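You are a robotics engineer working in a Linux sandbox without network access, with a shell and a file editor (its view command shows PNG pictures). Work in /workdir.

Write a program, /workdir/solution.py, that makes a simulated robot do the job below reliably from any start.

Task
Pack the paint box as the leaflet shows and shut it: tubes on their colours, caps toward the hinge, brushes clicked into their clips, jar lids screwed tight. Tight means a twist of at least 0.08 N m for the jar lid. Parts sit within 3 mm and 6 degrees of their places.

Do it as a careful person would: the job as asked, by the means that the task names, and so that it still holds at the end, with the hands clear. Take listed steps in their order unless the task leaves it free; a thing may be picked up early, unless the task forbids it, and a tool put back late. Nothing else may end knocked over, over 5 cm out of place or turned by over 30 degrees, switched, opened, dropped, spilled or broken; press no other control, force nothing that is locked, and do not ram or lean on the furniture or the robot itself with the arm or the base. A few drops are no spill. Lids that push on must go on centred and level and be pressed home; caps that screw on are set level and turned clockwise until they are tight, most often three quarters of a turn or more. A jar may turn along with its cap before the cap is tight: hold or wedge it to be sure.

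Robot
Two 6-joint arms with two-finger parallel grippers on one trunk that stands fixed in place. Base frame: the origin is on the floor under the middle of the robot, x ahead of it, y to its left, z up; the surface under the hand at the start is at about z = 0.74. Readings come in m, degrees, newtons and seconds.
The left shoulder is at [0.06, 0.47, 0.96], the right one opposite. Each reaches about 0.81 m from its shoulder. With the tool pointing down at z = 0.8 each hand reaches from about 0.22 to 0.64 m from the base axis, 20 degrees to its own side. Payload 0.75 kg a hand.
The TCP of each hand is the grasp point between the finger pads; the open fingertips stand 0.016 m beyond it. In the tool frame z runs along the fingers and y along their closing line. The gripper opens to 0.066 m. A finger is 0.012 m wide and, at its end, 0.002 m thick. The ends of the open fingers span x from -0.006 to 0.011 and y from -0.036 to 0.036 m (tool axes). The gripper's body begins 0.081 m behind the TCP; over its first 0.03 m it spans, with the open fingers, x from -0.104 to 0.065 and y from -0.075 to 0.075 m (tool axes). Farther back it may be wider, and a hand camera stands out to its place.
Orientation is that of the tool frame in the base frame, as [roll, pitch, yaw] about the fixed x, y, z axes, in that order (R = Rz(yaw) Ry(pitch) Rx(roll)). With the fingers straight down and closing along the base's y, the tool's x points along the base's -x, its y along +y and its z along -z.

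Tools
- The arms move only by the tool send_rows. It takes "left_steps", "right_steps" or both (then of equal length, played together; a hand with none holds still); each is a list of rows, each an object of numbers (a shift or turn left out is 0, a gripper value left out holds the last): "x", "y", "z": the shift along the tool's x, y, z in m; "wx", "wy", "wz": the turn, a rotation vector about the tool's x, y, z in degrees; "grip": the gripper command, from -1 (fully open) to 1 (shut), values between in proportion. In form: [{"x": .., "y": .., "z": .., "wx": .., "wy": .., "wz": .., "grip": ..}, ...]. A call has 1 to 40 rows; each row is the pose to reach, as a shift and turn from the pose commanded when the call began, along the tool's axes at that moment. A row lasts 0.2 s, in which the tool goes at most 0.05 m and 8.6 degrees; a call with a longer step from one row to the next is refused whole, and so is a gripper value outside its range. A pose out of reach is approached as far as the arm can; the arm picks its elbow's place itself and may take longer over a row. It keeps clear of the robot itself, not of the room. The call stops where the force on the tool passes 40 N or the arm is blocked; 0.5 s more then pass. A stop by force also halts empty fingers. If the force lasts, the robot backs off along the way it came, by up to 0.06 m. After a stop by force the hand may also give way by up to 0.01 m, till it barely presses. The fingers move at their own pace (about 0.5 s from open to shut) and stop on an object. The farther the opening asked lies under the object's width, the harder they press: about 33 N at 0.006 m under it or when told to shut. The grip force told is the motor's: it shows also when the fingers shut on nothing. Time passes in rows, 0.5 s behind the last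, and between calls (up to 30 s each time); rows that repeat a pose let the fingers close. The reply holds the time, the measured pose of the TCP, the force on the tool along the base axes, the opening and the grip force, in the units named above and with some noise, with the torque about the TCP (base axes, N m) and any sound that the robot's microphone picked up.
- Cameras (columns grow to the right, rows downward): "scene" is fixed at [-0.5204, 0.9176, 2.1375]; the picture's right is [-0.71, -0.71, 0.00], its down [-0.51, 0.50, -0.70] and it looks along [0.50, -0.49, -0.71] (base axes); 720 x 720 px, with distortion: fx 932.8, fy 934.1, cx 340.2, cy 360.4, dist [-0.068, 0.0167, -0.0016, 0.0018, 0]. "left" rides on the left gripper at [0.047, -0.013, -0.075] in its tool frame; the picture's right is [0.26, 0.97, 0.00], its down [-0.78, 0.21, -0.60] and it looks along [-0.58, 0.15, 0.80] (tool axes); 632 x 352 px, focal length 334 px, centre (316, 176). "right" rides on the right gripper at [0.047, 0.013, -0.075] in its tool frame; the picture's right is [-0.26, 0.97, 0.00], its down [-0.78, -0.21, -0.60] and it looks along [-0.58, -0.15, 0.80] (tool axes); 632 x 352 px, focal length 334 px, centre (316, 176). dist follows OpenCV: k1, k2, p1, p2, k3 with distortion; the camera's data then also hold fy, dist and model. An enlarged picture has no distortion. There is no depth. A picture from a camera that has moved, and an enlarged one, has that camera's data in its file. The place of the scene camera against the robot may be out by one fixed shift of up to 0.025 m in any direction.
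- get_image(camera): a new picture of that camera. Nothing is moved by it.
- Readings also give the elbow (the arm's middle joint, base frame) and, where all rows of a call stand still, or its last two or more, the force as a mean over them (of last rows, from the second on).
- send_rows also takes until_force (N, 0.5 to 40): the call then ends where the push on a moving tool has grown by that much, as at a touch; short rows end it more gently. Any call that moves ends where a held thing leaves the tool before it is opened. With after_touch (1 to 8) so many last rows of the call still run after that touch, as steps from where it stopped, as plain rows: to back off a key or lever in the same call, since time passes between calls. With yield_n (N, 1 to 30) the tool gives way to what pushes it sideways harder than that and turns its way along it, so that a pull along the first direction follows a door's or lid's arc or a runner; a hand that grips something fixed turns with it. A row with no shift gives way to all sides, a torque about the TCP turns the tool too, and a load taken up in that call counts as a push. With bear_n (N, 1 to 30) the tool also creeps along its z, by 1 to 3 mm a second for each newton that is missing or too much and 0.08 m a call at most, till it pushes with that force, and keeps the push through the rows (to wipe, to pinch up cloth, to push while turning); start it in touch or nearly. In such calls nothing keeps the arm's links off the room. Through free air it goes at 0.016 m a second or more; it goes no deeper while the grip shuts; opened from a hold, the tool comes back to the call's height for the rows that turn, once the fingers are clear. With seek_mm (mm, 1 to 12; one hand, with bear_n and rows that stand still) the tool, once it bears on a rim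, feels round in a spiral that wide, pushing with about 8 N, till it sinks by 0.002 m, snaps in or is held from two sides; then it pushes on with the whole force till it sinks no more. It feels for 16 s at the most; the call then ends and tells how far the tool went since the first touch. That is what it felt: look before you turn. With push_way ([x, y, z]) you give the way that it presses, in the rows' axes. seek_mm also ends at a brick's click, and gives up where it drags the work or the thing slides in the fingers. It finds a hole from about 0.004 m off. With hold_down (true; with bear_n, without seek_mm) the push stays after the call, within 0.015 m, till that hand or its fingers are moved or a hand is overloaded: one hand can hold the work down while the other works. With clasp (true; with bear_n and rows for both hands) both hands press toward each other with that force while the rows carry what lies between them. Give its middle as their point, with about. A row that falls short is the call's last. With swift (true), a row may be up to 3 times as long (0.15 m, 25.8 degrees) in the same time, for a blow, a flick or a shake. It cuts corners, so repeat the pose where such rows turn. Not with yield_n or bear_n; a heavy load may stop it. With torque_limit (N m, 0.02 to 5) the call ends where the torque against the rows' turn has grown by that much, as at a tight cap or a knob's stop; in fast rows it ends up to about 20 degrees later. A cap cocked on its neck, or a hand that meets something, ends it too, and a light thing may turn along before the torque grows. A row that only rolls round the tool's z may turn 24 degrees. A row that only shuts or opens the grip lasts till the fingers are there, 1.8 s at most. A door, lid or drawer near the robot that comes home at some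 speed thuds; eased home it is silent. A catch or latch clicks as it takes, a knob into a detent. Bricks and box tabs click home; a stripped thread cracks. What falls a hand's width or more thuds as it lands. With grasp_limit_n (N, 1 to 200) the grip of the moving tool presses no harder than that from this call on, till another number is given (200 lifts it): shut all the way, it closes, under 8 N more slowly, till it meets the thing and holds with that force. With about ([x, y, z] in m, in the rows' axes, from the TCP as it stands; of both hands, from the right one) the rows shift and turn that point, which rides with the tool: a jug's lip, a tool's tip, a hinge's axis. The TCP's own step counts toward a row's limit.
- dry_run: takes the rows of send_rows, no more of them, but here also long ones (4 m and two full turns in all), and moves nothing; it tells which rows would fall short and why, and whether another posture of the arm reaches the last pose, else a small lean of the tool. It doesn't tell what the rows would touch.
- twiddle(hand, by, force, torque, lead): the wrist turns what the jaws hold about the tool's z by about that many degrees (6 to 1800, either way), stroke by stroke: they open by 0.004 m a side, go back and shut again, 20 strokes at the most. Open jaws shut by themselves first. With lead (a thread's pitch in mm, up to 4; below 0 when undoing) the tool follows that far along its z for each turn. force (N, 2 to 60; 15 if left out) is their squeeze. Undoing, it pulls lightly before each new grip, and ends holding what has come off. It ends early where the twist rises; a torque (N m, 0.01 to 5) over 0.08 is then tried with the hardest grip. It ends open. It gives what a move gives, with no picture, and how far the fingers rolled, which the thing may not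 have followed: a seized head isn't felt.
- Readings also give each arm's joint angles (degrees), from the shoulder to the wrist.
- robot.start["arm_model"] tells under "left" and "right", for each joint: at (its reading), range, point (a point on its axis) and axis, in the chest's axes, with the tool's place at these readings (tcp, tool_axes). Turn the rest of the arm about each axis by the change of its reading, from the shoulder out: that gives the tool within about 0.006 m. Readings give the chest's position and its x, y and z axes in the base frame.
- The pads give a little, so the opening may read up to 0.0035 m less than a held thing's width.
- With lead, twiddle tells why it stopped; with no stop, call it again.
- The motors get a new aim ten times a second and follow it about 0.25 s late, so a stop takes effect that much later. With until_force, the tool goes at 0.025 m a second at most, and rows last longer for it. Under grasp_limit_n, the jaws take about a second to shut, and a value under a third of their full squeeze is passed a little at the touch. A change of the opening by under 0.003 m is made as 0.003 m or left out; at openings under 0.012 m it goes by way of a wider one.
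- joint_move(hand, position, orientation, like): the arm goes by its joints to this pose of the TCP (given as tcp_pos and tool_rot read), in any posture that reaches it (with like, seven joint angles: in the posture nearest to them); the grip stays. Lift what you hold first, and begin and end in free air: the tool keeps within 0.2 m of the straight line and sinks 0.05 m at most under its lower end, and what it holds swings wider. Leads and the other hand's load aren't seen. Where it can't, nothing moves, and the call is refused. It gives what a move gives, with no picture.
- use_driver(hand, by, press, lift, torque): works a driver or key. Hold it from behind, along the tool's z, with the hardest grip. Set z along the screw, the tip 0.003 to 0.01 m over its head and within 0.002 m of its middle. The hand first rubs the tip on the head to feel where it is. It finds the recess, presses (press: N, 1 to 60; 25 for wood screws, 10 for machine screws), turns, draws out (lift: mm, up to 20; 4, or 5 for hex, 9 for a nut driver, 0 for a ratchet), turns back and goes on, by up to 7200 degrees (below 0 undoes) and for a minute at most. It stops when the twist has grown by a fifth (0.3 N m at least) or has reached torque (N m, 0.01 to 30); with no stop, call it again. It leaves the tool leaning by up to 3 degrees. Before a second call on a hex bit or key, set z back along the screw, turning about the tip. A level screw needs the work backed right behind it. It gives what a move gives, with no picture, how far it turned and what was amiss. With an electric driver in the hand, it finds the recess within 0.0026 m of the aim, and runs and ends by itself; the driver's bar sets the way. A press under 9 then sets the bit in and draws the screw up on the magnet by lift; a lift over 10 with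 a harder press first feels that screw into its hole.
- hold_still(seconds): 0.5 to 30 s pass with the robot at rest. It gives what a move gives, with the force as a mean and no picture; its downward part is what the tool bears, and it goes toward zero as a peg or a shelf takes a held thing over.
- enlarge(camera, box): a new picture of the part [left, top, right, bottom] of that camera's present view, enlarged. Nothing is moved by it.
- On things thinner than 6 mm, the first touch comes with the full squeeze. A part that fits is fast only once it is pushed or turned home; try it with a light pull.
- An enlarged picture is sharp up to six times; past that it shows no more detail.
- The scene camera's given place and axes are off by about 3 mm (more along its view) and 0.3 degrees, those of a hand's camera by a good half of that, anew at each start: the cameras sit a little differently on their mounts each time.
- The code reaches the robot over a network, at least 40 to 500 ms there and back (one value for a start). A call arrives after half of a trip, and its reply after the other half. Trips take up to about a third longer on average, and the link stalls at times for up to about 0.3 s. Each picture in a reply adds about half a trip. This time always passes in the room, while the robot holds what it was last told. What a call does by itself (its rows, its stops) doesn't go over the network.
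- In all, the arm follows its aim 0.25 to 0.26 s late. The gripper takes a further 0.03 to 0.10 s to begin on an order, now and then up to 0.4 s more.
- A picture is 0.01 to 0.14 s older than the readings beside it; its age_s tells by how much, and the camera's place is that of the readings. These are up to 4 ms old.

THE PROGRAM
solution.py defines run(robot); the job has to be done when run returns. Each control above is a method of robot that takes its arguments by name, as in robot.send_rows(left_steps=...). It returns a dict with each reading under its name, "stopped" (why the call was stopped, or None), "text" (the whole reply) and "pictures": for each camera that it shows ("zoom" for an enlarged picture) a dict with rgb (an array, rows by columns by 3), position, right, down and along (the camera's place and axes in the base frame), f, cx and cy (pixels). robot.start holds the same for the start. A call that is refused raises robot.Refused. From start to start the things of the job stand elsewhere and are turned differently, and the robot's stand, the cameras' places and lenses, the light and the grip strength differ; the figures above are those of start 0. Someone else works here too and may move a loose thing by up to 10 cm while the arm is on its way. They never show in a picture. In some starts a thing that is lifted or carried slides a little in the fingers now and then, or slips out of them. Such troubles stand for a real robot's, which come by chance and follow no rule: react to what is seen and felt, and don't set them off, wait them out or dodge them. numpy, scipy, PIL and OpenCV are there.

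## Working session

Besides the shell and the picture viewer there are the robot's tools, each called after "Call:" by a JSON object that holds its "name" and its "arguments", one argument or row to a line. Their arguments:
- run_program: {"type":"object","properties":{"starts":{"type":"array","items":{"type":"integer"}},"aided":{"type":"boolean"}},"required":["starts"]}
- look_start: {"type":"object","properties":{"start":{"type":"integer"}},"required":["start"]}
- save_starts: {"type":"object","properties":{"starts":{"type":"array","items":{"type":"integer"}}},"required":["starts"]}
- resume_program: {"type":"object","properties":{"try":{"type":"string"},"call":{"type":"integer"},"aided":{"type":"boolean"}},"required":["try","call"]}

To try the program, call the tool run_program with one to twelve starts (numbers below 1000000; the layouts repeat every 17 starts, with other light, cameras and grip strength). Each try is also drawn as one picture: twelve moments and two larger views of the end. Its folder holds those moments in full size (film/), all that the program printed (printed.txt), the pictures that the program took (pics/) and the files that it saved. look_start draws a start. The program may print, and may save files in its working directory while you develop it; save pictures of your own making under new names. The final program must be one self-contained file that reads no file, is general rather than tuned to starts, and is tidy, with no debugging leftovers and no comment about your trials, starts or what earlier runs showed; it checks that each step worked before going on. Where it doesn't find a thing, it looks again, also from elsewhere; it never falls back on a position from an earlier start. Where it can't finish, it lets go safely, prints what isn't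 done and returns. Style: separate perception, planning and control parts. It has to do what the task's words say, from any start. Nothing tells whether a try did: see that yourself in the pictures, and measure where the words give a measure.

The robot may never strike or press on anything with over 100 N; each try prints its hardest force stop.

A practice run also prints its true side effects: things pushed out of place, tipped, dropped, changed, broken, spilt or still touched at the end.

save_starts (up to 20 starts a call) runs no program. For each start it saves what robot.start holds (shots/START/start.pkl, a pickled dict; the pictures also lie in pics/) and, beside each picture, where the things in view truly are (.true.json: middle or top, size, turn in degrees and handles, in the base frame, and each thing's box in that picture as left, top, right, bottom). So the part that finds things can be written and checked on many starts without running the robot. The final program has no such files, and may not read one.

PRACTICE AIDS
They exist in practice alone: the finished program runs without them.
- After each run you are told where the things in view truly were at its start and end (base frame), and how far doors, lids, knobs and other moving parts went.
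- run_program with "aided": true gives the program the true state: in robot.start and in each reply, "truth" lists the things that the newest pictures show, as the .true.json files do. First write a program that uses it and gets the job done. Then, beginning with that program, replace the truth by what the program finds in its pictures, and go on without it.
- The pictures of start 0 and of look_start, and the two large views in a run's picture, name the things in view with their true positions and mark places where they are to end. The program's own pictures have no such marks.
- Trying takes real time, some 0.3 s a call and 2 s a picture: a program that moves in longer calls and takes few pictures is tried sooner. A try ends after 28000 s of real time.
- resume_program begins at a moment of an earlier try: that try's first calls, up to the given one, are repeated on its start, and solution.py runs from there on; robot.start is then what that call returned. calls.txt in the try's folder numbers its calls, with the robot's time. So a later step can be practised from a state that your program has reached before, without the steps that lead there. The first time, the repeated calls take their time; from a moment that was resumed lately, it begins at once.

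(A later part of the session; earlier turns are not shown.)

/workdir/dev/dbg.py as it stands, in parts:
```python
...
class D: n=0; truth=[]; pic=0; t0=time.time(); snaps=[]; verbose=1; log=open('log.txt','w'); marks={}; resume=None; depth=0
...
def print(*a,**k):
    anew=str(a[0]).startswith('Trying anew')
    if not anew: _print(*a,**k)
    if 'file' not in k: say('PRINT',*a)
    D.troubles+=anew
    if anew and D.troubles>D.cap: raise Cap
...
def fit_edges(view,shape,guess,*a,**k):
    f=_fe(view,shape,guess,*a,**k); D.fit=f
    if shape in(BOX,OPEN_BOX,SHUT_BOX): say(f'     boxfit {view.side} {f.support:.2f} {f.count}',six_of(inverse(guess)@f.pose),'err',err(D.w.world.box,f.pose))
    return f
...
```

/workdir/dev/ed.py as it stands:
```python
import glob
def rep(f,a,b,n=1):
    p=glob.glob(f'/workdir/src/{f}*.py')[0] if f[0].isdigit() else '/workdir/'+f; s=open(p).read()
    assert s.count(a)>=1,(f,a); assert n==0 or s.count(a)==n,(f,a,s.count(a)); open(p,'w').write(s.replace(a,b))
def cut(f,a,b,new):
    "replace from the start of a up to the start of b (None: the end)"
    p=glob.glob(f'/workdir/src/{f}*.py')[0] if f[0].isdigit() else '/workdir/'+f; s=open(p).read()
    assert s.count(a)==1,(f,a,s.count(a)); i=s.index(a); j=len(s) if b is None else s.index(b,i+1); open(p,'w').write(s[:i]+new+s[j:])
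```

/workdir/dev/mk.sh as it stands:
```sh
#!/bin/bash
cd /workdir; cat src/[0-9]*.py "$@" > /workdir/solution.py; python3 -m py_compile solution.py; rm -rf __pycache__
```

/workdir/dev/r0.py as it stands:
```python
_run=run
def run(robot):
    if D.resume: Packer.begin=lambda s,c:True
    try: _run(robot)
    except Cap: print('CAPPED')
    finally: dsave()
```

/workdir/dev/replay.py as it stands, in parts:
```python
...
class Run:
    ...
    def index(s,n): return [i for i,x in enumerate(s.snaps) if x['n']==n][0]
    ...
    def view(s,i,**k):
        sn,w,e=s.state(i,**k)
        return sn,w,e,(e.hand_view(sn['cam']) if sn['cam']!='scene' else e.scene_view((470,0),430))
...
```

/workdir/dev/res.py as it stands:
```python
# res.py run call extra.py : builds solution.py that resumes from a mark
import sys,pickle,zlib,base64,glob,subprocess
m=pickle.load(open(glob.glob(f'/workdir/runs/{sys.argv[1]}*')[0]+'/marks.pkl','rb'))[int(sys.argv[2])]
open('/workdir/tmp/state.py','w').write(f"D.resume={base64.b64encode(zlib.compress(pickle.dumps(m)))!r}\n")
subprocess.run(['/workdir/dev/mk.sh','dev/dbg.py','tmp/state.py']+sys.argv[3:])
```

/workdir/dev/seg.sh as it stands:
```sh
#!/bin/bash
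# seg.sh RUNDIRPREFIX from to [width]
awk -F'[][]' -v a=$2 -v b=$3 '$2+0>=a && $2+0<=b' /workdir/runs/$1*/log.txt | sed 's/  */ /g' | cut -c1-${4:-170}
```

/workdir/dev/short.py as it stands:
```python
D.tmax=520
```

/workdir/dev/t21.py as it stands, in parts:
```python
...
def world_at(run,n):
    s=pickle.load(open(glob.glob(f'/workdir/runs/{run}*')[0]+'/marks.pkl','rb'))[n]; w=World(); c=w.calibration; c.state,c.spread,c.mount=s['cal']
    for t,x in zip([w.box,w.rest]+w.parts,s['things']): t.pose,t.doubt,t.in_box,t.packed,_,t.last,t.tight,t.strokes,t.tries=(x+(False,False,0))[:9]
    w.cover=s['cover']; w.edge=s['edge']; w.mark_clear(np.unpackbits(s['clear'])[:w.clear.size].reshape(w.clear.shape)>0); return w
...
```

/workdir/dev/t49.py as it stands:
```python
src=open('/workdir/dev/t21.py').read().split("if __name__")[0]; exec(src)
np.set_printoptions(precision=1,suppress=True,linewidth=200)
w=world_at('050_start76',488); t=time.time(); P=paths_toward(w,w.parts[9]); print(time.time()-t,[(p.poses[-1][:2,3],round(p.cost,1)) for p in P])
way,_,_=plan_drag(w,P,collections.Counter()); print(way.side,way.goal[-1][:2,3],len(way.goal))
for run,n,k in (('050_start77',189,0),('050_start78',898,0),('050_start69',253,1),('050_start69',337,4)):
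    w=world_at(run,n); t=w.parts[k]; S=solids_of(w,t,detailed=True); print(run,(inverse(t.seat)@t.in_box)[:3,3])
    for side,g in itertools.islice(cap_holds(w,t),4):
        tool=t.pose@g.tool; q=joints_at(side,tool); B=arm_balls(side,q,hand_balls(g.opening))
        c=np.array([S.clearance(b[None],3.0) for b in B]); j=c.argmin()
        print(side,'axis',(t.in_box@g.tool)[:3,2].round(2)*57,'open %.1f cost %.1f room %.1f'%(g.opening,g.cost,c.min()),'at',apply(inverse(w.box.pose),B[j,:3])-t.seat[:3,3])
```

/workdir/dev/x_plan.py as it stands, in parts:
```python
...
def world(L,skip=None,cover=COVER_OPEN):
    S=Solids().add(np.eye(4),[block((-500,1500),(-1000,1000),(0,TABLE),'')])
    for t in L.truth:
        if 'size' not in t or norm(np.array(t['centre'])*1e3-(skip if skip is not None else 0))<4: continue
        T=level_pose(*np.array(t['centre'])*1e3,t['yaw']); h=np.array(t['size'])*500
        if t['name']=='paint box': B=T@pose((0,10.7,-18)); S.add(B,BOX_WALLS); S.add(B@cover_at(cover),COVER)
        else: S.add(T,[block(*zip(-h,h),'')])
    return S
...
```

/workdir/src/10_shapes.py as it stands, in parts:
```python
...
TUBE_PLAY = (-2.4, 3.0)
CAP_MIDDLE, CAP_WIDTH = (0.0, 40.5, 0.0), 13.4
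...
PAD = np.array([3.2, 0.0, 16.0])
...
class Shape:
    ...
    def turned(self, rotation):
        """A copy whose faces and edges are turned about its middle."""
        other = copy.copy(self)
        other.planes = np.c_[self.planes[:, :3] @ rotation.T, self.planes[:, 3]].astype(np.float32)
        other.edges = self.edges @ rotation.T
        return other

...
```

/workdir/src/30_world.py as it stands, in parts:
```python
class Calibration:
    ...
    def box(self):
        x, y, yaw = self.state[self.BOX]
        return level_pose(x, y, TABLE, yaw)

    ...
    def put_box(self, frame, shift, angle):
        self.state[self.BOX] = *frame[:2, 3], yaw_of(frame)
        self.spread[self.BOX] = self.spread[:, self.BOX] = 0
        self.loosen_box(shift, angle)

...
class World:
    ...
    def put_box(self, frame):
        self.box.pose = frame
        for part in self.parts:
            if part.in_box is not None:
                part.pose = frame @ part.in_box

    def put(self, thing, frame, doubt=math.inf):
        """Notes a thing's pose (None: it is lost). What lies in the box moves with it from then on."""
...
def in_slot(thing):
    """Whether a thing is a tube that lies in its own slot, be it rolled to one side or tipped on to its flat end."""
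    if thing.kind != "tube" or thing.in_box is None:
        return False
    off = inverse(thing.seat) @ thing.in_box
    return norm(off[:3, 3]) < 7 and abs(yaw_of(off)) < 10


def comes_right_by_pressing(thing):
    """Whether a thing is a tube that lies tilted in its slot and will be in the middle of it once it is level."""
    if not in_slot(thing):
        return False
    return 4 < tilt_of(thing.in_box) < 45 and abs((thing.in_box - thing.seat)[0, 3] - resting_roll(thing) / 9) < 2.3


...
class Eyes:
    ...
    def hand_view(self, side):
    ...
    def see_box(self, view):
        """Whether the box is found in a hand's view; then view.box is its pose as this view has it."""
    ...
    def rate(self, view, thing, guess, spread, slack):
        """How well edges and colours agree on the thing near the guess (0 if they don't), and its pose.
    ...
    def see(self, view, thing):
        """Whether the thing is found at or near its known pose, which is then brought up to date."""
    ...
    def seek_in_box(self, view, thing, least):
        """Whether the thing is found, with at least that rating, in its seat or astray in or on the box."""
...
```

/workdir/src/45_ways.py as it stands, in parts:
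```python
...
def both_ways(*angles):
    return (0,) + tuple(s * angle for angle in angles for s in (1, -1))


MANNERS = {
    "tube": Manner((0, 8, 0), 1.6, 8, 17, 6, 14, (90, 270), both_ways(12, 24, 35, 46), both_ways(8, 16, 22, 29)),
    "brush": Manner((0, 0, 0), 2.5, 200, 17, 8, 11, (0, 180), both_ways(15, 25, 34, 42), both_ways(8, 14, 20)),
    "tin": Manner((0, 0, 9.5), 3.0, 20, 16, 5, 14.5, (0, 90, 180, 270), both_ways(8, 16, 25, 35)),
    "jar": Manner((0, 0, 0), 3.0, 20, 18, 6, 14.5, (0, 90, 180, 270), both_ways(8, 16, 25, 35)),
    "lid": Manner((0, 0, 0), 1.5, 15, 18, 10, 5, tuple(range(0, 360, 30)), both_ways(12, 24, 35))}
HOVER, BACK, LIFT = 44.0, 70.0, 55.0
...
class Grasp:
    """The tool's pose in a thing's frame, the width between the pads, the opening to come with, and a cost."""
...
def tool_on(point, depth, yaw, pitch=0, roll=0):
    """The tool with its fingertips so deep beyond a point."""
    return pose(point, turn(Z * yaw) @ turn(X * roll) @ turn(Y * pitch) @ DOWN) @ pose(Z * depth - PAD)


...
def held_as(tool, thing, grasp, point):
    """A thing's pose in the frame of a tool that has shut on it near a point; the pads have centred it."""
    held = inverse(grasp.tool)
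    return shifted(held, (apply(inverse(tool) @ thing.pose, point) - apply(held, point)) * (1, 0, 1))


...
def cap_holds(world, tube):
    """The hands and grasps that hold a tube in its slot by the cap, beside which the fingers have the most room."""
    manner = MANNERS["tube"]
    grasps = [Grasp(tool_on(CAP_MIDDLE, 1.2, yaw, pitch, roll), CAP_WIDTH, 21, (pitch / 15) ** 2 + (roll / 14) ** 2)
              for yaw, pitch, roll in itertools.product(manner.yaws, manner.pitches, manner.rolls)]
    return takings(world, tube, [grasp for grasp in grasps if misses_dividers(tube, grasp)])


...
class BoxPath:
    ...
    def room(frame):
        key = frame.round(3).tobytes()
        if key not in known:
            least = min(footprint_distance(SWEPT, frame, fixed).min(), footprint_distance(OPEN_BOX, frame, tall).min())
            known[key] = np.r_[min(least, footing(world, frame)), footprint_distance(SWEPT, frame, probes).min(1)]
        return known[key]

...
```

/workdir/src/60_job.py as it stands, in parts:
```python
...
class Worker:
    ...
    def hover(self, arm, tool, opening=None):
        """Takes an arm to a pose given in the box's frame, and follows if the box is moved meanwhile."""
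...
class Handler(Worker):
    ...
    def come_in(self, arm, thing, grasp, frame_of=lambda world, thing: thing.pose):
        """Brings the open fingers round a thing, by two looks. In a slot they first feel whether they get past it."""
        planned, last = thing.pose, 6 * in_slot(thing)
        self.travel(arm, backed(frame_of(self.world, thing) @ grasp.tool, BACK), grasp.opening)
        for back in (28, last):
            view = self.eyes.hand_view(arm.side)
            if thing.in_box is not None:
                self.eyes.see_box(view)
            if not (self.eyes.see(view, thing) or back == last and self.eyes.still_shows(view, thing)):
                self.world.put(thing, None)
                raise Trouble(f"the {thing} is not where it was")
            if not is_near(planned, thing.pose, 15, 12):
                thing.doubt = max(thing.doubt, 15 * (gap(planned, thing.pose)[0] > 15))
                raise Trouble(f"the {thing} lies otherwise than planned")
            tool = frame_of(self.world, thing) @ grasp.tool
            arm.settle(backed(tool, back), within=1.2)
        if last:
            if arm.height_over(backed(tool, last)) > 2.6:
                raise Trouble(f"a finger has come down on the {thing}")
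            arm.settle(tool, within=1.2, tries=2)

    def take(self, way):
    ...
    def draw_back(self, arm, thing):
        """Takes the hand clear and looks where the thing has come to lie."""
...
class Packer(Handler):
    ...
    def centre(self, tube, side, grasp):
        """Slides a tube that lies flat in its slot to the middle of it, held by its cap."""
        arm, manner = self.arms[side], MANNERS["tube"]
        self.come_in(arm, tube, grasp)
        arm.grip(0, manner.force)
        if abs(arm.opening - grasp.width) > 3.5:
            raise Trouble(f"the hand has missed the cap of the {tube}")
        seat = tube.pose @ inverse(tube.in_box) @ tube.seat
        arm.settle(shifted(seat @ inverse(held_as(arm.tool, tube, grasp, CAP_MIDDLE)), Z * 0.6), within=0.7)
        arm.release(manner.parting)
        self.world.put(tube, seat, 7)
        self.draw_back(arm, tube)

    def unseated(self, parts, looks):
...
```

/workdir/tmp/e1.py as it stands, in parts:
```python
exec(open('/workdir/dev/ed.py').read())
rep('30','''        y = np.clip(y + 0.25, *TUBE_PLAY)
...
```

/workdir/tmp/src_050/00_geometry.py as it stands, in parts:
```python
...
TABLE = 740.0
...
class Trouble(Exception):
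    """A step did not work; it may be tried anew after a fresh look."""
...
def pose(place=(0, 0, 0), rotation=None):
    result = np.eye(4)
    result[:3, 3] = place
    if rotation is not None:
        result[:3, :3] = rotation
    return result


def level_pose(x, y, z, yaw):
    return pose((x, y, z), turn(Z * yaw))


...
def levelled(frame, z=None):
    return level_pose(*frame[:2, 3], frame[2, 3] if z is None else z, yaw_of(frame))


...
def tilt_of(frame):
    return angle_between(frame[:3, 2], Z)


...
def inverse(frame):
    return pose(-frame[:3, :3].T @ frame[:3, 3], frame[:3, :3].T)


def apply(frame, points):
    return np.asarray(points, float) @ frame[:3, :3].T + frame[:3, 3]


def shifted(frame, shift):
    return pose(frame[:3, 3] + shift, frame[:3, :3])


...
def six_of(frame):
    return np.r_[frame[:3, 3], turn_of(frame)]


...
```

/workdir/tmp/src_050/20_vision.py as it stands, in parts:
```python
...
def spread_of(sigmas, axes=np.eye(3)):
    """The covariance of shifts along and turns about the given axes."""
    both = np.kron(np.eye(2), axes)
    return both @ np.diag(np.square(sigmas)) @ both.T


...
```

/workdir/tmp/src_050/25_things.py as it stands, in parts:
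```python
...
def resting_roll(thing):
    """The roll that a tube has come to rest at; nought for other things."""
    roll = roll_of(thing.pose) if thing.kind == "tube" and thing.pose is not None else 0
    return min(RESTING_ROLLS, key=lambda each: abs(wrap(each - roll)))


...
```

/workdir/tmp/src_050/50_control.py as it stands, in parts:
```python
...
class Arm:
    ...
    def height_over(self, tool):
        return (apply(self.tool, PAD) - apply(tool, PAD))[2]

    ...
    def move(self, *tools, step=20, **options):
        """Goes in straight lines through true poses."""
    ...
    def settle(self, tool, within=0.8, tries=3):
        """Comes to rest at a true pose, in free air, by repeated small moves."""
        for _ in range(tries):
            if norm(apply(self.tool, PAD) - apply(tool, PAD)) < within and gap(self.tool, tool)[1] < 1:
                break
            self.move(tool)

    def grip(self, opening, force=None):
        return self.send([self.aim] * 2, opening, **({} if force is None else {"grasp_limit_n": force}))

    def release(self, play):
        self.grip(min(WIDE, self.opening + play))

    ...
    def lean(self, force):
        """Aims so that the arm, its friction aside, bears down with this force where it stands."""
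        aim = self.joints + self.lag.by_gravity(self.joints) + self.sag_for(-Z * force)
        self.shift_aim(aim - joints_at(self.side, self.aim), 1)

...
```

View /workdir/tmp/a.png

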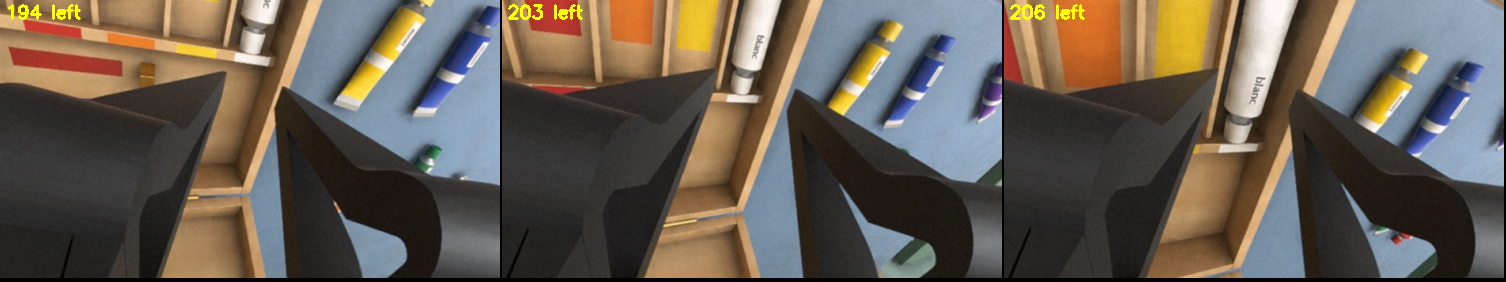

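```bash
cd /workdir; dev/seg.sh 051_start77 197 203 190; cat dev/replay.py; cat dev/show.py | head -30; grep -n "    def rate" -A24 src/30_world.py; grep -n "def level_of" -A16 src/30_world.py; grep -n "'see'" dev/dbg.py | cut -c1-400
```

```text
[197] boxfit None 0.93 334 [-0.2 -0.2 1.3 -0.5 -0.2 -0.5] err [-0.6 0.7 1.3 0.1]
[197] ===== pack white tube 1 t=382 real=309
[199] boxfit left 0.95 713 [-0.6 0.2 -0. 0.1 0.1 0.1] err [-0.2 1.2 -0. 0.7]
[199] NO white tube sup 0.18 n 22 col 0.51 sh 0.67 [285.8 196. 749.3] err [-55.2 30. -7.7 111.3] 0 None
[199] seek_in_box white tube True [-2.4 0.6 4.5 0.5]
[201] boxfit left 0.99 810 [-0. 0.7 0.6 0.1 -0. 0.1] err [0.4 0.7 0.6 0.7]
[201] take white tube left [345.2 166.5 757.5] tilt 22 [-52. 43. 84. 13. 71. -61.]
[203] boxfit left 0.99 486 [-0.4 -0. -0.2 0.1 0. 0.1] err [-0.4 1.1 -0.2 0.7]
[203] ok white tube sup 0.95 n 84 col 0.73 sh 0.43 [338.9 166.2 758.2] err [-2.1 0.2 1.2 1.6] 0 4.397852307096073
exec(open('/workdir/dev/base.py').read())
use('10','20','25','30','40','45','50','60')
class FakeLink(Link):
    def __init__(s): pass
    def picture(s,c): return s.pic
    def enlarged(s,c,b): return s.pic
class Run:
    def __init__(s,name):
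        s.dir=glob.glob(f'/workdir/runs/{name}')[0]; s.snaps=pickle.load(open(s.dir+'/snaps.pkl','rb'))
        files=sorted(f for f in glob.glob(s.dir+'/pics/*.png') if not os.path.basename(f).startswith('000'))
        files.sort(key=lambda f:int(os.path.basename(f).split('_')[0]))
        pos=[json.load(open(f[:-4]+'.json'))['position'] for f in files]; k=0
        for sn in s.snaps:
            j=k
            while j<len(files) and norm(np.array(pos[j])-sn['pos'])>2e-4: j+=1
            sn['file']=files[j] if j<len(files) else None
            if j<len(files): k=j+1
    def index(s,n): return [i for i,x in enumerate(s.snaps) if x['n']==n][0]
    def state(s,i,final_cal=False,blank=False):
        sn=s.snaps[i]; link=FakeLink(); link.readings=sn['readings']; link.pic=raw(sn['file']); w=World()
        link.start={'pictures':{'scene':raw((glob.glob(s.dir+'/pics/000_scene.png')+['/workdir/start0/pics/000_scene.png'])[0])}}
        c=w.calibration; c.state,c.spread,c.mount=copy.deepcopy((s.snaps[-1] if final_cal else sn)['cal'])
        for t,(p,d,ib,pk,seat,*_) in zip([w.box,w.rest]+w.parts,sn['things']):
            if not blank or t is w.box: t.pose,t.doubt,t.in_box,t.packed=p,d,ib,pk
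        if final_cal: w.put_box(c.box)
        w.cover=sn['cover']; w.edge=sn.get('edge',215); w.mark_clear(np.unpackbits(sn['clear'])[:w.clear.size].reshape(w.clear.shape)>0)
        e=Eyes(link,w); e.scene_shift=np.zeros(3) if sn.get('shift') is None else sn['shift']; return sn,w,e
    def view(s,i,**k):
        sn,w,e=s.state(i,**k)
        return sn,w,e,(e.hand_view(sn['cam']) if sn['cam']!='scene' else e.scene_view((470,0),430))
def tname(t): return {'tube':t.colour+' paint tube','brush':t.colour+' paint brush','jar':'wax jar','tin':'tack tin','lid':'jar lid','box':'paint box','rest':'-'}[t.kind]
def tru(truth,t,frame=None):
    ts=[tpose(x) for x in truth if x['name']==tname(t)]
    if not ts: return None
    return ts[0] if frame is None else min(ts,key=lambda T:norm(T[:3,3]-frame[:3,3]))
def terr(truth,t,frame):
    T=None if frame is None else tru(truth,t,frame)
    return None if T is None else np.r_[frame[:3,3]-T[:3,3],wrap(yaw_of(frame)-yaw_of(T),t.period)]
def crop(v,im,k,T,r):
    u=(v.project(T[:3,3])+.5)*k; r=int(r*v.focal/norm(T[:3,3]-v.eye)*k); x,y=int(u[0]),int(u[1])
    im=cv2.copyMakeBorder(im,2000,2000,2000,2000,0); return im[2000+y-r:2000+y+r,2000+x-r:2000+x+r]
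# show.py RUN:N:PART[:r] ... -> tmp/a.png ; part index (0-6 tubes, 7-9 brushes, 10 tin, 11-12 jars, 13-14 lids, b box, - none)
exec(open('/workdir/dev/replay.py').read())
def points(v,shape,T,others):
    o=outline_of(v,shape,T,others); px=v.project(apply(T,o.points))
    if len(px)==0: return px,np.zeros(0,bool)
    off,st=strongest(*edge_profiles(v,px,o.across,o.contrast,2),2); return px,(np.abs(off)<1.6)&(st>3)
def tile(v,items,centre,r,size=420):
    u=v.project(centre); rp=r*v.focal/norm(centre-v.eye); k=size/2/rp
    M=np.array([[k,0,size/2-k*u[0]],[0,k,size/2-k*u[1]]]); im=cv2.warpAffine(np.clip(v.rgb*v.gain,0,255).astype('u1')[...,::-1],M,(size,size),flags=cv2.INTER_CUBIC)
    for shape,T,others in items:
        for p,g in zip(*points(v,shape,T,others)): cv2.circle(im,tuple(np.round((M@(*p,1))*16).astype(int)),22,(0,255,0) if g else (0,0,255),-1,16,4)
    return im
def sheet(ims,cols=3):
    ims=ims+[ims[0]*0]*(-len(ims)%cols if len(ims)>cols else 0); cv2.imwrite('/workdir/tmp/a.png',np.vstack([np.hstack(ims[k:k+cols]) for k in range(0,len(ims),cols)]))
if __name__=='__main__':
    Rs={}; ims=[]
    for a in sys.argv[1:]:
        run,n,k,*r=a.split(':'); R=Rs.get(run) or Rs.setdefault(run,Run(run+'*')); sn,w,e,v=R.view(R.index(int(n)))
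        if k=='-': im=draw(v,mask=False); s=420/max(im.shape); im=cv2.resize(im,None,fx=s,fy=s,interpolation=cv2.INTER_AREA); ims.append(np.pad(im,((0,420-im.shape[0]),(0,420-im.shape[1]),(0,0)))); continue
        ok=v.side and e.see_box(v)
        if k=='b': ims.append(tile(v,[(BOX,v.box if ok else w.box.pose,w.bodies(w.box))],w.box.pose[:3,3],float(r[0]) if r else 200)); continue
        t=w.parts[int(k)]; hl=sn['held'].get(v.side,(None,))
        if hl[0]==int(k): h=e.see_held(v,t,hl[1]); t.pose=v.tool@(hl[1] if h is None else h); ok=h is not None
        else: ok=e.see(v,t)
        it=[(t.shape,t.pose,w.bodies(t))]; print(a,t,ok,'sup %.2f'%points(v,*it[0])[1].mean(),t.pose[:3,3],terr(sn['truth'],t,t.pose))
        ims.append(tile(v,it,t.pose[:3,3],float(r[0]) if r else t.shape.radius*1.5))
    sheet(ims)
40:    def rates(self, side, joints):
41-        """The box's pose in the tool frame, and how it changes with the state."""
42-        def seen(state):
43-            x, y, yaw = state[self.BOX]
44-            return inverse(self.tool(side, joints, state)) @ level_pose(x, y, TABLE, yaw)
45-        now, rates = seen(self.state), np.zeros((6, 33))
46-        for k in np.r_[self.ARM[side], self.BOX]:
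47-            rates[:, k] = six_of(inverse(now) @ seen(self.state + 0.01 * np.eye(33)[k])) / 0.01
48-        return now, rates
49-
50-    def noise(self, side, rates):
51-        at_tool = rates[:, self.ARM[side]][:, 9:]
52-        return at_tool @ spread_of([0.35] * 3 + [0.1] * 3) @ at_tool.T
53-
54-    def box_spread(self, side, joints):
55-        """The covariance, in the box's axes, of where that hand will see the box."""
56-        _, rates = self.rates(side, joints)
57-        return rates @ self.spread @ rates.T + self.noise(side, rates)
58-
59-    def learn(self, side, joints, fit):
60-        """Takes in a sight of the box, unless it is at odds with what is known."""
61-        seen, before = inverse(self.tool(side, joints)) @ fit.pose, self.state
62-        for _ in range(3):
63-            expected, rates = self.rates(side, joints)
64-            surprise = six_of(inverse(expected) @ seen) + rates @ (self.state - before)
--
419:    def rate(self, view, thing, guess, spread, slack):
420-        """How well edges and colours agree on the thing near the guess (0 if they don't), and its pose.
421-        Spread and slack count along level axes."""
422-        others, lean = self.world.bodies(thing), inverse(levelled(guess)) @ guess
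423-        fit = fit_edges(view, thing.shape.turned(lean[:3, :3]), levelled(guess), spread, others, slack)
424-        fit.pose = fit.pose @ lean
425-        score, share = colour_score(view, thing, fit.pose, others)
426-        rival_scores = (colour_score(view, other, fit.pose, others)[0] for other in self.world.cousins_of(thing))
427-        good = (fit.count >= 14 and share > 0.3 and fit.support > 0.6 and score > 0.25
428-                and all(gap(twin.pose, fit.pose)[0] > 20 for twin in self.world.twins_of(thing))
429-                and all(rival < score for rival in rival_scores))
430-        return (fit.support + score + 0.25 * min(share - 0.8, 0)) * good, fit.pose
431-
432-    def confirm(self, view, thing, guess, spread, slack):
433-        """Rates the thing near the guess, where it may lie the other way round, and a tube may have rolled."""
434-        rating, frame = self.rate(view, thing, guess, spread, slack)
435-        if thing.period == 360 and 0 < rating < 1.6:
436-            other_rating, other = self.rate(view, thing, frame @ HALF_TURN, spread, slack)
437-            if other_rating > rating + 0.15 * (thing.in_box is not None):
438-                rating, frame = other_rating, other
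439-        if thing.kind == "tube" and norm(guess[:3, 3] - view.eye) < (280 if rating else 320):
440-            return self.best_roll(view, thing, frame if rating else guess, spread, slack)
441-        return rating, frame
442-
443-    def best_roll(self, view, tube, frame, spread, slack):
157:    def level_of(self, thing, frame):
158-        """The height of a thing's middle by what it lies on at that place; None if it is astray in the box."""
159-        place = apply(inverse(self.box.pose), frame[:3, 3])
160-        if (np.abs(place[:2]) < BOX_HALF).all():
161-            seated = norm((place - thing.seat[:3, 3])[:2]) < 7 and not (thing.kind in POCKETED and tilt_of(frame) > 10)
162-            lowest = thing.seat[2, 3] - THREAD_LENGTH * (thing.kind == "lid")
163-            return TABLE + np.clip(place[2], lowest, thing.seat[2, 3]) if seated else None
164-        on_rest = self.rest.pose is None or footprint_distance(REST, self.rest.pose, frame[:2, 3]) < 0
165-        return TABLE + thing.height + REST_HEIGHT * (thing.kind == "brush" and on_rest)
166-
167-    def with_box_at(self, frame):
168-        """A copy of the world in which the box stands elsewhere, and nothing lies there before it."""
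169-        other = copy.copy(self)
170-        other.box, other.rest, *other.parts = map(copy.copy, [self.box, self.rest] + self.parts)
171-        other.put_box(frame)
172-        for part in other.known(other.rest):
173-            if part.in_box is None and footprint_distance(BOX, frame, part.pose[:2, 3]) < 25:
```

```bash
cd /workdir; grep -n "sup %" -B6 -A3 dev/dbg.py | cut -c1-260 | head -30; cat > dev/t50.py <<'EOF'
exec(open('/workdir/dev/replay.py').read())
np.set_printoptions(precision=1,suppress=True,linewidth=200)
for run,ns in (('051_start77',(199,201,218,220)),('050_start77',(209,211))):
  R=Run(run+'*')
  for n in ns:
    sn,w,e,v=R.view(R.index(n)); t=w.parts[0]; e.see_box(v); print(run,n,'before',None if t.pose is None else (six_of(inverse(t.seat)@t.in_box),t.doubt))
    if t.pose is None: print(' seek',e.seek_in_box(v,t,1.3),six_of(inverse(t.seat)@t.in_box)); continue
    p0=t.pose; ok=e.see(v,t); print(' see',ok,six_of(inverse(t.seat)@t.in_box),t.doubt,e.rate(v,t,t.pose,spread_of((1,1,1,1,1,1)),None)[0])
    w.put(t,w.box.pose@t.seat,12); ok=e.see(v,t); print(' from seat',ok,six_of(inverse(t.seat)@t.in_box),t.doubt,e.rate(v,t,t.pose,spread_of((1,1,1,1,1,1)),None)[0])
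EOF
python3 dev/t50.py
```

```text
051_start77 199 before None
 seek True [ 1.   1.7  4.  -4.6 -3.2  0.1]
051_start77 201 before (array([ 1. ,  1.7,  4. , -4.6, -3.2,  0.1]), 12)
 see True [1.4 8.2 0.  0.  0.  0. ] 5.573664713277077 1.706658321776275
 from seat True [1.4 8.2 0.  0.  0.  0. ] 5.573474354162898 1.7106350366263636
051_start77 218 before None
 seek True [ -2.6   2.4  -2.4  -1.9 -28.7   0.8]
051_start77 220 before (array([ -2.6,   2.4,  -2.4,  -1.9, -28.7,   0.8]), 12)
 see True [ -2.6   8.1  -0.    0.1 -30.    0.2] 5.4678967801986085 1.6993681531051026
 from seat True [-2.6  4.2 -0.  -0.  -0.  -0.2] 5.442668770421976 1.6254468211493305
050_start77 209 before None
 seek True [ -1.6   2.6  -2.6  -1.2 -12.2  -0.2]
050_start77 211 before (array([ -1.6,   2.6,  -2.6,  -1.2, -12.2,  -0.2]), 12)
 see True [-1.3  8.8 -0.   0.  -0.   0.3] 5.446377372402175 1.7018429025241222
 from seat True [-1.3  8.9 -0.   0.  -0.   0.4] 5.446639401163982 1.7029498361823168
```

```bash
cd /workdir; cat > tmp/e2.py <<'EOF'
exec(open('/workdir/dev/ed.py').read())
rep('30','''        fit = fit_edges(view, thing.shape.turned(lean[:3, :3]), levelled(guess), spread, others, slack)
        fit.pose = fit.pose @ lean
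''','''        shape = thing.shape.turned(lean[:3, :3])
        fit = fit_edges(view, shape, levelled(guess), spread, others, slack)
        if (beyond := self.world.overrun(thing, fit.pose)) > 2.5:
            guess = shifted(fit.pose, -beyond * self.world.box.pose[:3, 1])
            fit = fit_edges(view, shape, guess, spread_of((2, 0.5, 0.1, 0.2, 0.2, 2)), others)
        fit.pose = fit.pose @ lean
''')
rep('30','''    def with_box_at(self, frame):''','''    def overrun(self, thing, frame):
        """How far a tube at that pose, down in its slot, would reach into the rail, whose mark looks like its cap."""
        x, y, z = apply(inverse(self.box.pose @ thing.seat), frame[:3, 3])
        return (y - TUBE_PLAY[1]) * (thing.kind == "tube" and abs(x) < 7 and y < 15 and z < 2)

    def with_box_at(self, frame):''')
rep('30','''    """Whether a thing is a tube that lies tilted in its slot and will be in the middle of it once it is level."""
    if not in_slot(thing):
        return False
    return 4 < tilt_of(thing.in_box) < 45 and abs((thing.in_box - thing.seat)[0, 3] - resting_roll(thing) / 9) < 2.3
''','''    """Whether a thing is a tube that lies tilted in its slot; at the first tries, only if it will be in the middle
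    of it once it is level."""
    if not in_slot(thing) or not 4 < tilt_of(thing.in_box) < 45:
        return False
    return thing.tries > 3 or abs((thing.in_box - thing.seat)[0, 3] - resting_roll(thing) / 9) < 2.3
''')
rep('45','''    """The hands and grasps that hold a tube in its slot by the cap, beside which the fingers have the most room."""
    manner = MANNERS["tube"]
    grasps = [Grasp(tool_on(CAP_MIDDLE, 1.2, yaw, pitch, roll), CAP_WIDTH, 21, (pitch / 15) ** 2 + (roll / 14) ** 2)
              for yaw, pitch, roll in itertools.product(manner.yaws, manner.pitches, manner.rolls)]
''','''    """The hands and grasps that hold a tube in its slot by the cap, beside which the fingers have the most room.
    The camera is on the side of the tube's body, to keep that in view."""
    grasps = [Grasp(tool_on(CAP_MIDDLE, 1.2, 90, pitch, roll), CAP_WIDTH, 21, (pitch / 15) ** 2 + (roll / 14) ** 2)
              for pitch, roll in itertools.product(MANNERS["tube"].pitches, both_ways(6, 12, 17, 22))]
''')
rep('60','''        """Brings the open fingers round a thing, by two looks. In a slot they first feel whether they get past it."""
        planned, last = thing.pose, 6 * in_slot(thing)
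''','''        """Brings the open fingers round a thing, by two looks. Round a tube in the box they have little room,
        so they feel their way there."""
        planned, last = thing.pose, 10 * (thing.kind == "tube" and thing.in_box is not None)
''')
rep('60','''        if last:
            if arm.height_over(backed(tool, last)) > 2.6:
                raise Trouble(f"a finger has come down on the {thing}")
            arm.settle(tool, within=1.2, tries=2)
''','''        if last:
            arm.feel_way(tool, last)
''')
rep('50','''    def grip(self, opening, force=None):''','''    def feel_way(self, tool, distance):
        """Goes this last distance to a true pose in short steps, so that it presses only lightly on what it meets."""
        for goal in (backed(tool, back) for back in np.linspace(distance, 0, 4)[1:]):
            self.move(goal, free=False)
            if (apply(goal, PAD) - apply(self.tool, PAD)) @ goal[:3, 2] > 3:
                raise Trouble("a finger has met something")

    def grip(self, opening, force=None):''')
EOF
python3 tmp/e2.py; python3 dev/t50.py; cat >> dev/t49.py <<'EOF'
print(tool_on(CAP_MIDDLE,1.2,90)[:3,0])
for x,y in ((355,-20),(355,120),(370,40),(440,0),(455,-20),(455,40)):
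    w=world_at('050_start78',898); w.put_box(level_pose(x,y,TABLE,-90)); out=[]
    for t in w.tubes:
        w.put(t,w.box.pose@t.seat@pose((1.5,2,0)),3); h=next(cap_holds(w,t),None); out.append(h and h[0][0]+'%.1f'%h[1].cost)
    print(x,y,out)
EOF
python3 dev/t49.py | tail -28; echo "wrap_(Arm,'feel_way',lambda r,s,tool,d:say('     felt',apply(s.tool,PAD)-apply(tool,PAD)))" >> dev/dbg.py
```

```text
051_start77 199 before None
 seek True [ 1.   1.7  4.  -4.6 -3.2  0.1]
051_start77 201 before (array([ 1. ,  1.7,  4. , -4.6, -3.2,  0.1]), 12)
 see True [1.5 3.1 0.  0.  0.  0. ] 5.541130941630859 1.7477741925405463
 from seat True [ 1.5  3.2  0.  -0.   0.   0. ] 5.541557767363033 1.7322121461649627
051_start77 218 before None
 seek True [ -2.6   2.4  -2.4  -1.9 -28.7   0.8]
051_start77 220 before (array([ -2.6,   2.4,  -2.4,  -1.9, -28.7,   0.8]), 12)
 see True [ -2.5   3.   -0.    0.1 -30.    0.3] 5.4349411380796315 1.6032339589567954
 from seat True [-2.6  4.2 -0.  -0.  -0.  -0.2] 5.442668770421976 1.6254468211493305
050_start77 209 before None
 seek True [ -1.6   2.6  -2.6  -1.2 -12.2  -0.2]
050_start77 211 before (array([ -1.6,   2.6,  -2.6,  -1.2, -12.2,  -0.2]), 12)
 see True [-1.2  3.5  0.  -0.  -0.  -0. ] 5.411993418566878 1.6739817961387855
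 from seat True [-1.2  3.5  0.  -0.  -0.  -0. ] 5.411990344649412 1.6640620807547488
right [455.   0.] 2
050_start77 [ 1.2  2.4 -0. ]
left axis [-12.   -0.  -55.9] open 21.0 cost 0.7 room -0.2 at [15.  37.1 -1.1]
left axis [-16.5  -0.  -54.7] open 21.0 cost 1.5 room -0.0 at [14.9 37.1 -2.3]
left axis [-11.4  12.  -54.7] open 21.0 cost 1.4 room -0.4 at [-14.7  32.3  14.5]
left axis [ -5.7   0.  -56.4] open 21.0 cost 0.2 room -1.7 at [-16.   52.5  14.7]
050_start78 [ 0.8  1.6 -0. ]
left axis [-16.5  -0.  -54.7] open 21.0 cost 1.5 room 0.4 at [16.5 49.   0.2]
left axis [-12.   -0.  -55.9] open 21.0 cost 0.7 room -0.5 at [-14.8  51.7  16.4]
left axis [-11.4  12.  -54.7] open 21.0 cost 1.4 room -0.8 at [-15.1  31.5  14.4]
left axis [-11.4 -12.  -54.7] open 21.0 cost 1.4 room -1.0 at [-15.3  54.1  14.1]
050_start69 [ 1.7 -0.  -0. ]
left axis [ 12.   -0.6 -55.9] open 21.0 cost 0.7 room 1.5 at [14.9 44.5  1. ]
left axis [ 16.5  -1.1 -54.7] open 21.0 cost 1.5 room 1.7 at [-16.7  51.3   6.8]
left axis [ 17.1  10.8 -53.6] open 21.0 cost 2.1 room 1.5 at [14.5 34.9  0.9]
left axis [ 21.1  -1.1 -53. ] open 21.0 cost 2.5 room 0.1 at [-17.2  51.3   4.9]
050_start69 [ 1.7  0.7 -0. ]
left axis [ 12.   -0.6 -55.9] open 21.0 cost 0.7 room 1.3 at [-14.   50.3   5.1]
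left axis [ 17.1  10.8 -53.6] open 21.0 cost 2.1 room 1.6 at [14.3 35.8  0.9]
left axis [ 16.5  -1.1 -54.7] open 21.0 cost 1.5 room 1.2 at [-14.3  50.4   3.5]
right axis [-12.    0.6 -55.9] open 21.0 cost 0.7 room -1.1 at [16.1 45.2 -3.8]
[-0. -1.  0.]
355 -20 ['l0.7', 'l0.2', 'l0.2', 'l0.2', 'l0.2', 'r0.2', 'r0.2']
355 120 ['l0.7', 'l0.2', 'l0.2', 'l0.2', 'l0.2', 'l0.2', 'l0.2']
370 40 ['l0.7', 'l0.2', 'l0.2', 'l0.2', 'l0.2', 'l0.2', 'l0.2']
440 0 ['l0.7', 'l0.2', 'l0.2', 'l0.2', 'r0.6', 'r0.0', 'r0.2']
455 -20 ['l0.7', 'l0.2', 'l0.2', 'l0.8', 'r0.6', 'r0.0', 'r0.2']
455 40 ['l0.7', 'l0.2', 'l0.2', 'l0.2', 'l0.2', 'l0.8', 'r0.8']
```

```bash
cd /workdir; echo "D.tmax=130" > dev/short.py; python3 dev/res.py 050_start77 189 dev/short.py dev/r0.py; grep -n "tmax" dev/dbg.py | cut -c1-200
```

```text
8:D.troubles=0; D.cap=7; D.tmax=1900
20:    if W.link.readings['time']-D.tstart>D.tmax: raise Cap
127:D.tmax=2600
```

Call:
{"name": "resume_program", "arguments": {
  "try": "050_start77",
  "call": 189,
  "aided": true
}}

```text
start 77: the program ran to its end; ended at 546 s after 108 calls; force stops 0; side effects: none; picture: runs/052_start77/film.png
truly, at the start (base frame, m): paint box middle [0.544, 0.07, 0.758], turned 87.0 degrees; white paint tube middle [0.653, 0.32, 0.749], turned 78.0 degrees; yellow paint tube middle [0.374, 0.274, 0.749], turned 82.0 degrees; orange paint tube middle [0.536, 0.319, 0.749], turned 125.0 degrees; red paint tube middle [0.55, 0.517, 0.749], turned -119.0 degrees; purple paint tube middle [0.367, 0.511, 0.749], turned 135.0 degrees; blue paint tube middle [0.372, 0.356, 0.749], turned 96.0 degrees; green paint tube middle [0.506, 0.427, 0.749], turned 96.0 degrees; wax jar middle [0.324, -0.18, 0.758], turned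 148.0 degrees; wax jar middle [0.59, -0.365, 0.758], turned 107.0 degrees; tack tin middle [0.368, -0.316, 0.759], turned 117.0 degrees; red paint brush middle [0.492, -0.252, 0.756], turned -8.0 degrees; blue paint brush middle [0.502, -0.186, 0.756], turned -8.0 degrees; black paint brush middle [0.497, -0.219, 0.757], turned -8.0 degrees; jar lid middle [0.348, -0.248, 0.745], turned 91.0 degrees; jar lid middle [0.363, -0.397, 0.745], turned 45.0 degrees
truly, at the end (base frame, m): paint box middle [0.383, 0.044, 0.758], turned -88.0 degrees; white paint tube middle [0.341, 0.167, 0.757], turned -88.0 degrees; yellow paint tube middle [0.339, 0.135, 0.757], turned -89.0 degrees; orange paint tube middle [0.342, 0.102, 0.757], turned -88.0 degrees; red paint tube middle [0.343, 0.069, 0.757], turned -88.0 degrees; purple paint tube middle [0.367, 0.511, 0.749], turned 135.0 degrees; blue paint tube middle [0.372, 0.356, 0.749], turned 96.0 degrees; green paint tube middle [0.506, 0.427, 0.749], turned 96.0 degrees; wax jar middle [0.324, -0.18, 0.758], turned 148.0 degrees; wax jar middle [0.59, -0.365, 0.758], turned 107.0 degrees; tack tin middle [0.368, -0.316, 0.759], turned 117.0 degrees; red paint brush middle [0.492, -0.252, 0.756], turned -8.0 degrees; blue paint brush middle [0.502, -0.186, 0.756], turned -8.0 degrees; black paint brush middle [0.497, -0.219, 0.757], turned -8.0 degrees; jar lid middle [0.348, -0.248, 0.745], turned 91.0 degrees; jar lid middle [0.363, -0.397, 0.745], turned 45.0 degrees
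CAPPED
calls 297 pics 31 real 117 cpu 27 sim 545.3
```

```bash
cd /workdir; dev/seg.sh 052_start77 0 999 190 | grep -v "boxfit" | awk '/pack yellow/{exit} {print}' | head -80
```

```text
[189] ===== pack white tube 0 t=370 real=0
[192] ok white tube sup 0.76 n 127 col 0.76 sh 1.00 [339.6 166.2 757.5] err [-1.4 0.2 0.5 0.6] 0 0.1981422221909698
[192] ok white tube sup 0.76 n 127 col 0.76 sh 1.00 [339.6 166.2 757.5] err [-1.4 0.2 0.5 0.6] 0 0.1981422221909698
[192] centring white tube left [-0.2 -0. -1. ] [ 1.6 2.4 -0.5 0. ] tilt 0
[194] ok white tube sup 0.82 n 68 col 0.64 sh 0.30 [339.6 166. 759. ] err [-1.4 0. 2. 1.8] -90 None
[194] PRINT Trying anew: the white tube lies otherwise than planned.
[194] recover k self.centre(thing, *hold) ~~~~~~~~~~~^^^^^^^^^^^^^^ File "solution.py", line 3153, in g r=f(s,*a,**k) File "solution.py", line 2949, in centre self.come_in(arm, tube, grasp) 
[197] ===== pack white tube 1 t=382 real=9
[197] aside white tube
[197] take white tube left [339.6 166. 759. ] tilt 112 [-51. 43. 83. 11. 73. -59.]
[199] ok white tube sup 0.98 n 84 col 0.73 sh 0.51 [339.3 166.5 757.5] err [-1.7 0.5 0.5 0.4] 0 2.8718965684414997
[199] PRINT Trying anew: the white tube lies otherwise than planned.
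[199] recover line 2674, in set_aside self.take(way) ~~~~~~~~~^^^^^ File "solution.py", line 3153, in g r=f(s,*a,**k) File "solution.py", line 2616, in take self.come_in(arm, thing, grasp) ~
[202] ===== pack white tube 2 t=390 real=18
[202] centring white tube left [-0.2 0. -1. ] [ 1.6 2.4 -0.5 0. ] tilt 0
[204] ok white tube sup 0.86 n 73 col 0.64 sh 0.32 [339. 165.7 759. ] err [-2. -0.3 2. 1.8] 90 None
[204] PRINT Trying anew: the white tube lies otherwise than planned.
[204] recover k self.centre(thing, *hold) ~~~~~~~~~~~^^^^^^^^^^^^^^ File "solution.py", line 3153, in g r=f(s,*a,**k) File "solution.py", line 2949, in centre self.come_in(arm, tube, grasp) 
[207] ===== pack white tube 3 t=395 real=22
[207] aside white tube
[207] take white tube left [339. 165.7 759. ] tilt 62 [-49. 53. 68. 5. 91. -56.]
[209] ok white tube sup 0.86 n 91 col 0.71 sh 0.58 [338.6 165.5 759. ] err [-2.4 -0.5 2. 2.4] 90 None
[212] settled [-0.1 0.3 1. ] 0.2
[213] ok white tube sup 0.85 n 126 col 0.77 sh 0.70 [338.5 165. 759. ] err [-2.5 -1. 2. 2.4] 90 None
[216] settled [ 0.9 -0.3 -0.8] 0.5
[217] PRINT Trying anew: a finger has met something.
[217] recover ution.py", line 2616, in take self.come_in(arm, thing, grasp) ~~~~~~~~~~~~^^^^^^^^^^^^^^^^^^^ File "solution.py", line 2611, in come_in arm.feel_way(tool, last) ~~~~~~~~~~~~^^^
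[218] grip 35.2 -> 35.2
```

```bash
cd /workdir; cat > tmp/e3.py <<'EOF'
exec(open('/workdir/dev/ed.py').read())
rep('45','''    """The hands and grasps that hold a tube in its slot by the cap, beside which the fingers have the most room.
    The camera is on the side of the tube's body, to keep that in view."""
    grasps = [Grasp(tool_on(CAP_MIDDLE, 1.2, 90, pitch, roll), CAP_WIDTH, 21, (pitch / 15) ** 2 + (roll / 14) ** 2)
              for pitch, roll in itertools.product(MANNERS["tube"].pitches, both_ways(6, 12, 17, 22))]
''','''    """The hands and grasps that hold a tube in its slot by the cap, beside which the fingers have the most room."""
    grasps = [Grasp(tool_on(CAP_MIDDLE, 1.2, yaw, pitch, roll), CAP_WIDTH, 21, (pitch / 15) ** 2 + (roll / 14) ** 2)
              for yaw, pitch, roll in itertools.product((90, 270), both_ways(12, 24, 35), both_ways(6, 12, 17, 22))]
''')
rep('60','''        self.come_in(arm, tube, grasp)
        arm.grip(0, manner.force)
        if abs(arm.opening - grasp.width) > 3.5:''','''        self.hover(arm, backed(tube.in_box @ grasp.tool, 40), grasp.opening)
        self.eyes.see_box(self.eyes.hand_view(side))
        arm.settle(backed(tube.pose @ grasp.tool, 10))
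        arm.feel_way(tube.pose @ grasp.tool, 10)
        arm.grip(0, manner.force)
        if abs(arm.opening - grasp.width) > 3.5:''')
rep('60','''        seat = tube.pose @ inverse(tube.in_box) @ tube.seat
        arm.settle(shifted(seat @ inverse(held_as(arm.tool, tube, grasp, CAP_MIDDLE)), Z * 0.6), within=0.7)
        arm.release(manner.parting)
        self.world.put(tube, seat, 7)
        self.draw_back(arm, tube)
''','''        seat = self.world.box.pose @ tube.seat
        arm.settle(shifted(seat @ inverse(held_as(arm.tool, tube, grasp, CAP_MIDDLE)), Z * 0.6), within=0.7)
        arm.release(manner.parting)
        self.world.put(tube, seat, 12)
        arm.move(backed(arm.tool, BACK), step=12)
''')
EOF
python3 tmp/e3.py;  echo "D.tmax=70" > dev/short.py; python3 dev/res.py 050_start77 189 dev/short.py dev/r0.py; grep -n "def put_box" -A10 src/30_world.py
```

```text
32:    def put_box(self, frame, shift, angle):
33-        self.state[self.BOX] = *frame[:2, 3], yaw_of(frame)
34-        self.spread[self.BOX] = self.spread[:, self.BOX] = 0
35-        self.loosen_box(shift, angle)
36-
37-    def loosen_box(self, shift, angle):
38-        self.spread[self.BOX, self.BOX] += np.diag(np.square([shift, shift, angle]))
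39-
40-    def rates(self, side, joints):
41-        """The box's pose in the tool frame, and how it changes with the state."""
42-        def seen(state):
--
117:    def put_box(self, frame):
118-        self.box.pose = frame
119-        for part in self.parts:
120-            if part.in_box is not None:
121-                part.pose = frame @ part.in_box
122-
123-    def put(self, thing, frame, doubt=math.inf):
124-        """Notes a thing's pose (None: it is lost). What lies in the box moves with it from then on."""
125-        thing.last = thing.last if thing.pose is None else thing.pose
126-        thing.pose, thing.doubt, thing.in_box = frame, doubt, None
127-        thing.packed &= frame is not None
```

Call:
{"name": "resume_program", "arguments": {
  "try": "050_start77",
  "call": 189,
  "aided": true
}}

```text
start 77: the program ran to its end; ended at 476 s after 67 calls; force stops 0; side effects: none; picture: runs/053_start77/film.png
truly, at the start (base frame, m): paint box middle [0.544, 0.07, 0.758], turned 87.0 degrees; white paint tube middle [0.653, 0.32, 0.749], turned 78.0 degrees; yellow paint tube middle [0.374, 0.274, 0.749], turned 82.0 degrees; orange paint tube middle [0.536, 0.319, 0.749], turned 125.0 degrees; red paint tube middle [0.55, 0.517, 0.749], turned -119.0 degrees; purple paint tube middle [0.367, 0.511, 0.749], turned 135.0 degrees; blue paint tube middle [0.372, 0.356, 0.749], turned 96.0 degrees; green paint tube middle [0.506, 0.427, 0.749], turned 96.0 degrees; wax jar middle [0.324, -0.18, 0.758], turned 148.0 degrees; wax jar middle [0.59, -0.365, 0.758], turned 107.0 degrees; tack tin middle [0.368, -0.316, 0.759], turned 117.0 degrees; red paint brush middle [0.492, -0.252, 0.756], turned -8.0 degrees; blue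 paint brush middle [0.502, -0.186, 0.756], turned -8.0 degrees; black paint brush middle [0.497, -0.219, 0.757], turned -8.0 degrees; jar lid middle [0.348, -0.248, 0.745], turned 91.0 degrees; jar lid middle [0.363, -0.397, 0.745], turned 45.0 degrees
truly, at the end (base frame, m): paint box middle [0.383, 0.044, 0.758], turned -88.0 degrees; white paint tube middle [0.339, 0.168, 0.757], turned -89.0 degrees; yellow paint tube middle [0.339, 0.134, 0.757], turned -88.0 degrees; orange paint tube middle [0.34, 0.101, 0.757], turned -88.0 degrees; red paint tube middle [0.55, 0.517, 0.749], turned -119.0 degrees; purple paint tube middle [0.367, 0.511, 0.749], turned 135.0 degrees; blue paint tube middle [0.372, 0.356, 0.749], turned 96.0 degrees; green paint tube middle [0.506, 0.427, 0.749], turned 96.0 degrees; wax jar middle [0.324, -0.18, 0.758], turned 148.0 degrees; wax jar middle [0.59, -0.365, 0.758], turned 107.0 degrees; tack tin middle [0.368, -0.316, 0.759], turned 117.0 degrees; red paint brush middle [0.492, -0.252, 0.756], turned -8.0 degrees; blue paint brush middle [0.502, -0.186, 0.756], turned -8.0 degrees; black paint brush middle [0.497, -0.219, 0.757], turned -8.0 degrees; jar lid middle [0.348, -0.248, 0.745], turned 91.0 degrees; jar lid middle [0.363, -0.397, 0.745], turned 45.0 degrees
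CAPPED
calls 256 pics 18 real 72 cpu 13 sim 476.0
```

```bash
cd /workdir; dev/seg.sh 053_start77 0 999 190 | grep -v "boxfit" | awk '/pack yellow/{exit} {print}' | head -80
```

```text
[189] ===== pack white tube 0 t=370 real=0
[192] ok white tube sup 0.78 n 132 col 0.76 sh 1.00 [339.6 166.2 757.5] err [-1.4 0.2 0.5 0.5] 0 0.7431336104454795
[192] ok white tube sup 0.78 n 132 col 0.76 sh 1.00 [339.6 166.2 757.5] err [-1.4 0.2 0.5 0.5] 0 0.7431336104454795
[192] centring white tube left [-0.2 -0. -1. ] [ 1.6 2.4 -0.5 0. ] tilt 0
[198] settled [0.4 0.6 0.3] 0.2
[201] felt [0.1 0.3 0.3]
[202] grip 0.0 -> 12.2
[203] settled [ 0.3 -0.1 -0.3] 0.1
[204] grip 18.2 -> 18.2
[205] centred [ 1.6 2.4 -0.5 0. ] tilt 0
[207] ok white tube sup 0.78 n 172 col 0.74 sh 1.00 [336.8 168.3 757.5] err [-2.2 0.3 0.5 0.7] 0 0.7946191172848642
[207] ok white tube sup 0.78 n 172 col 0.74 sh 1.00 [336.8 168.3 757.5] err [-2.2 0.3 0.5 0.7] 0 0.7959805671628271
[207] packed white tube True (array([-0.8, -0.1, -0. , -0.9]), 0) true [-0.5 0.5 -0.5 -1. ] tilt 0
```

```bash
cd /workdir; cat > dev/short.py <<'EOF'
D.tmax=400
_is=in_seat
def in_seat(t): return _is(t) and not (t.kind=='tube' and t.colour!='white' and t.tries<2)
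EOF
python3 dev/res.py 050_start77 189 dev/short.py dev/r0.py
```

```text
(no output)
```

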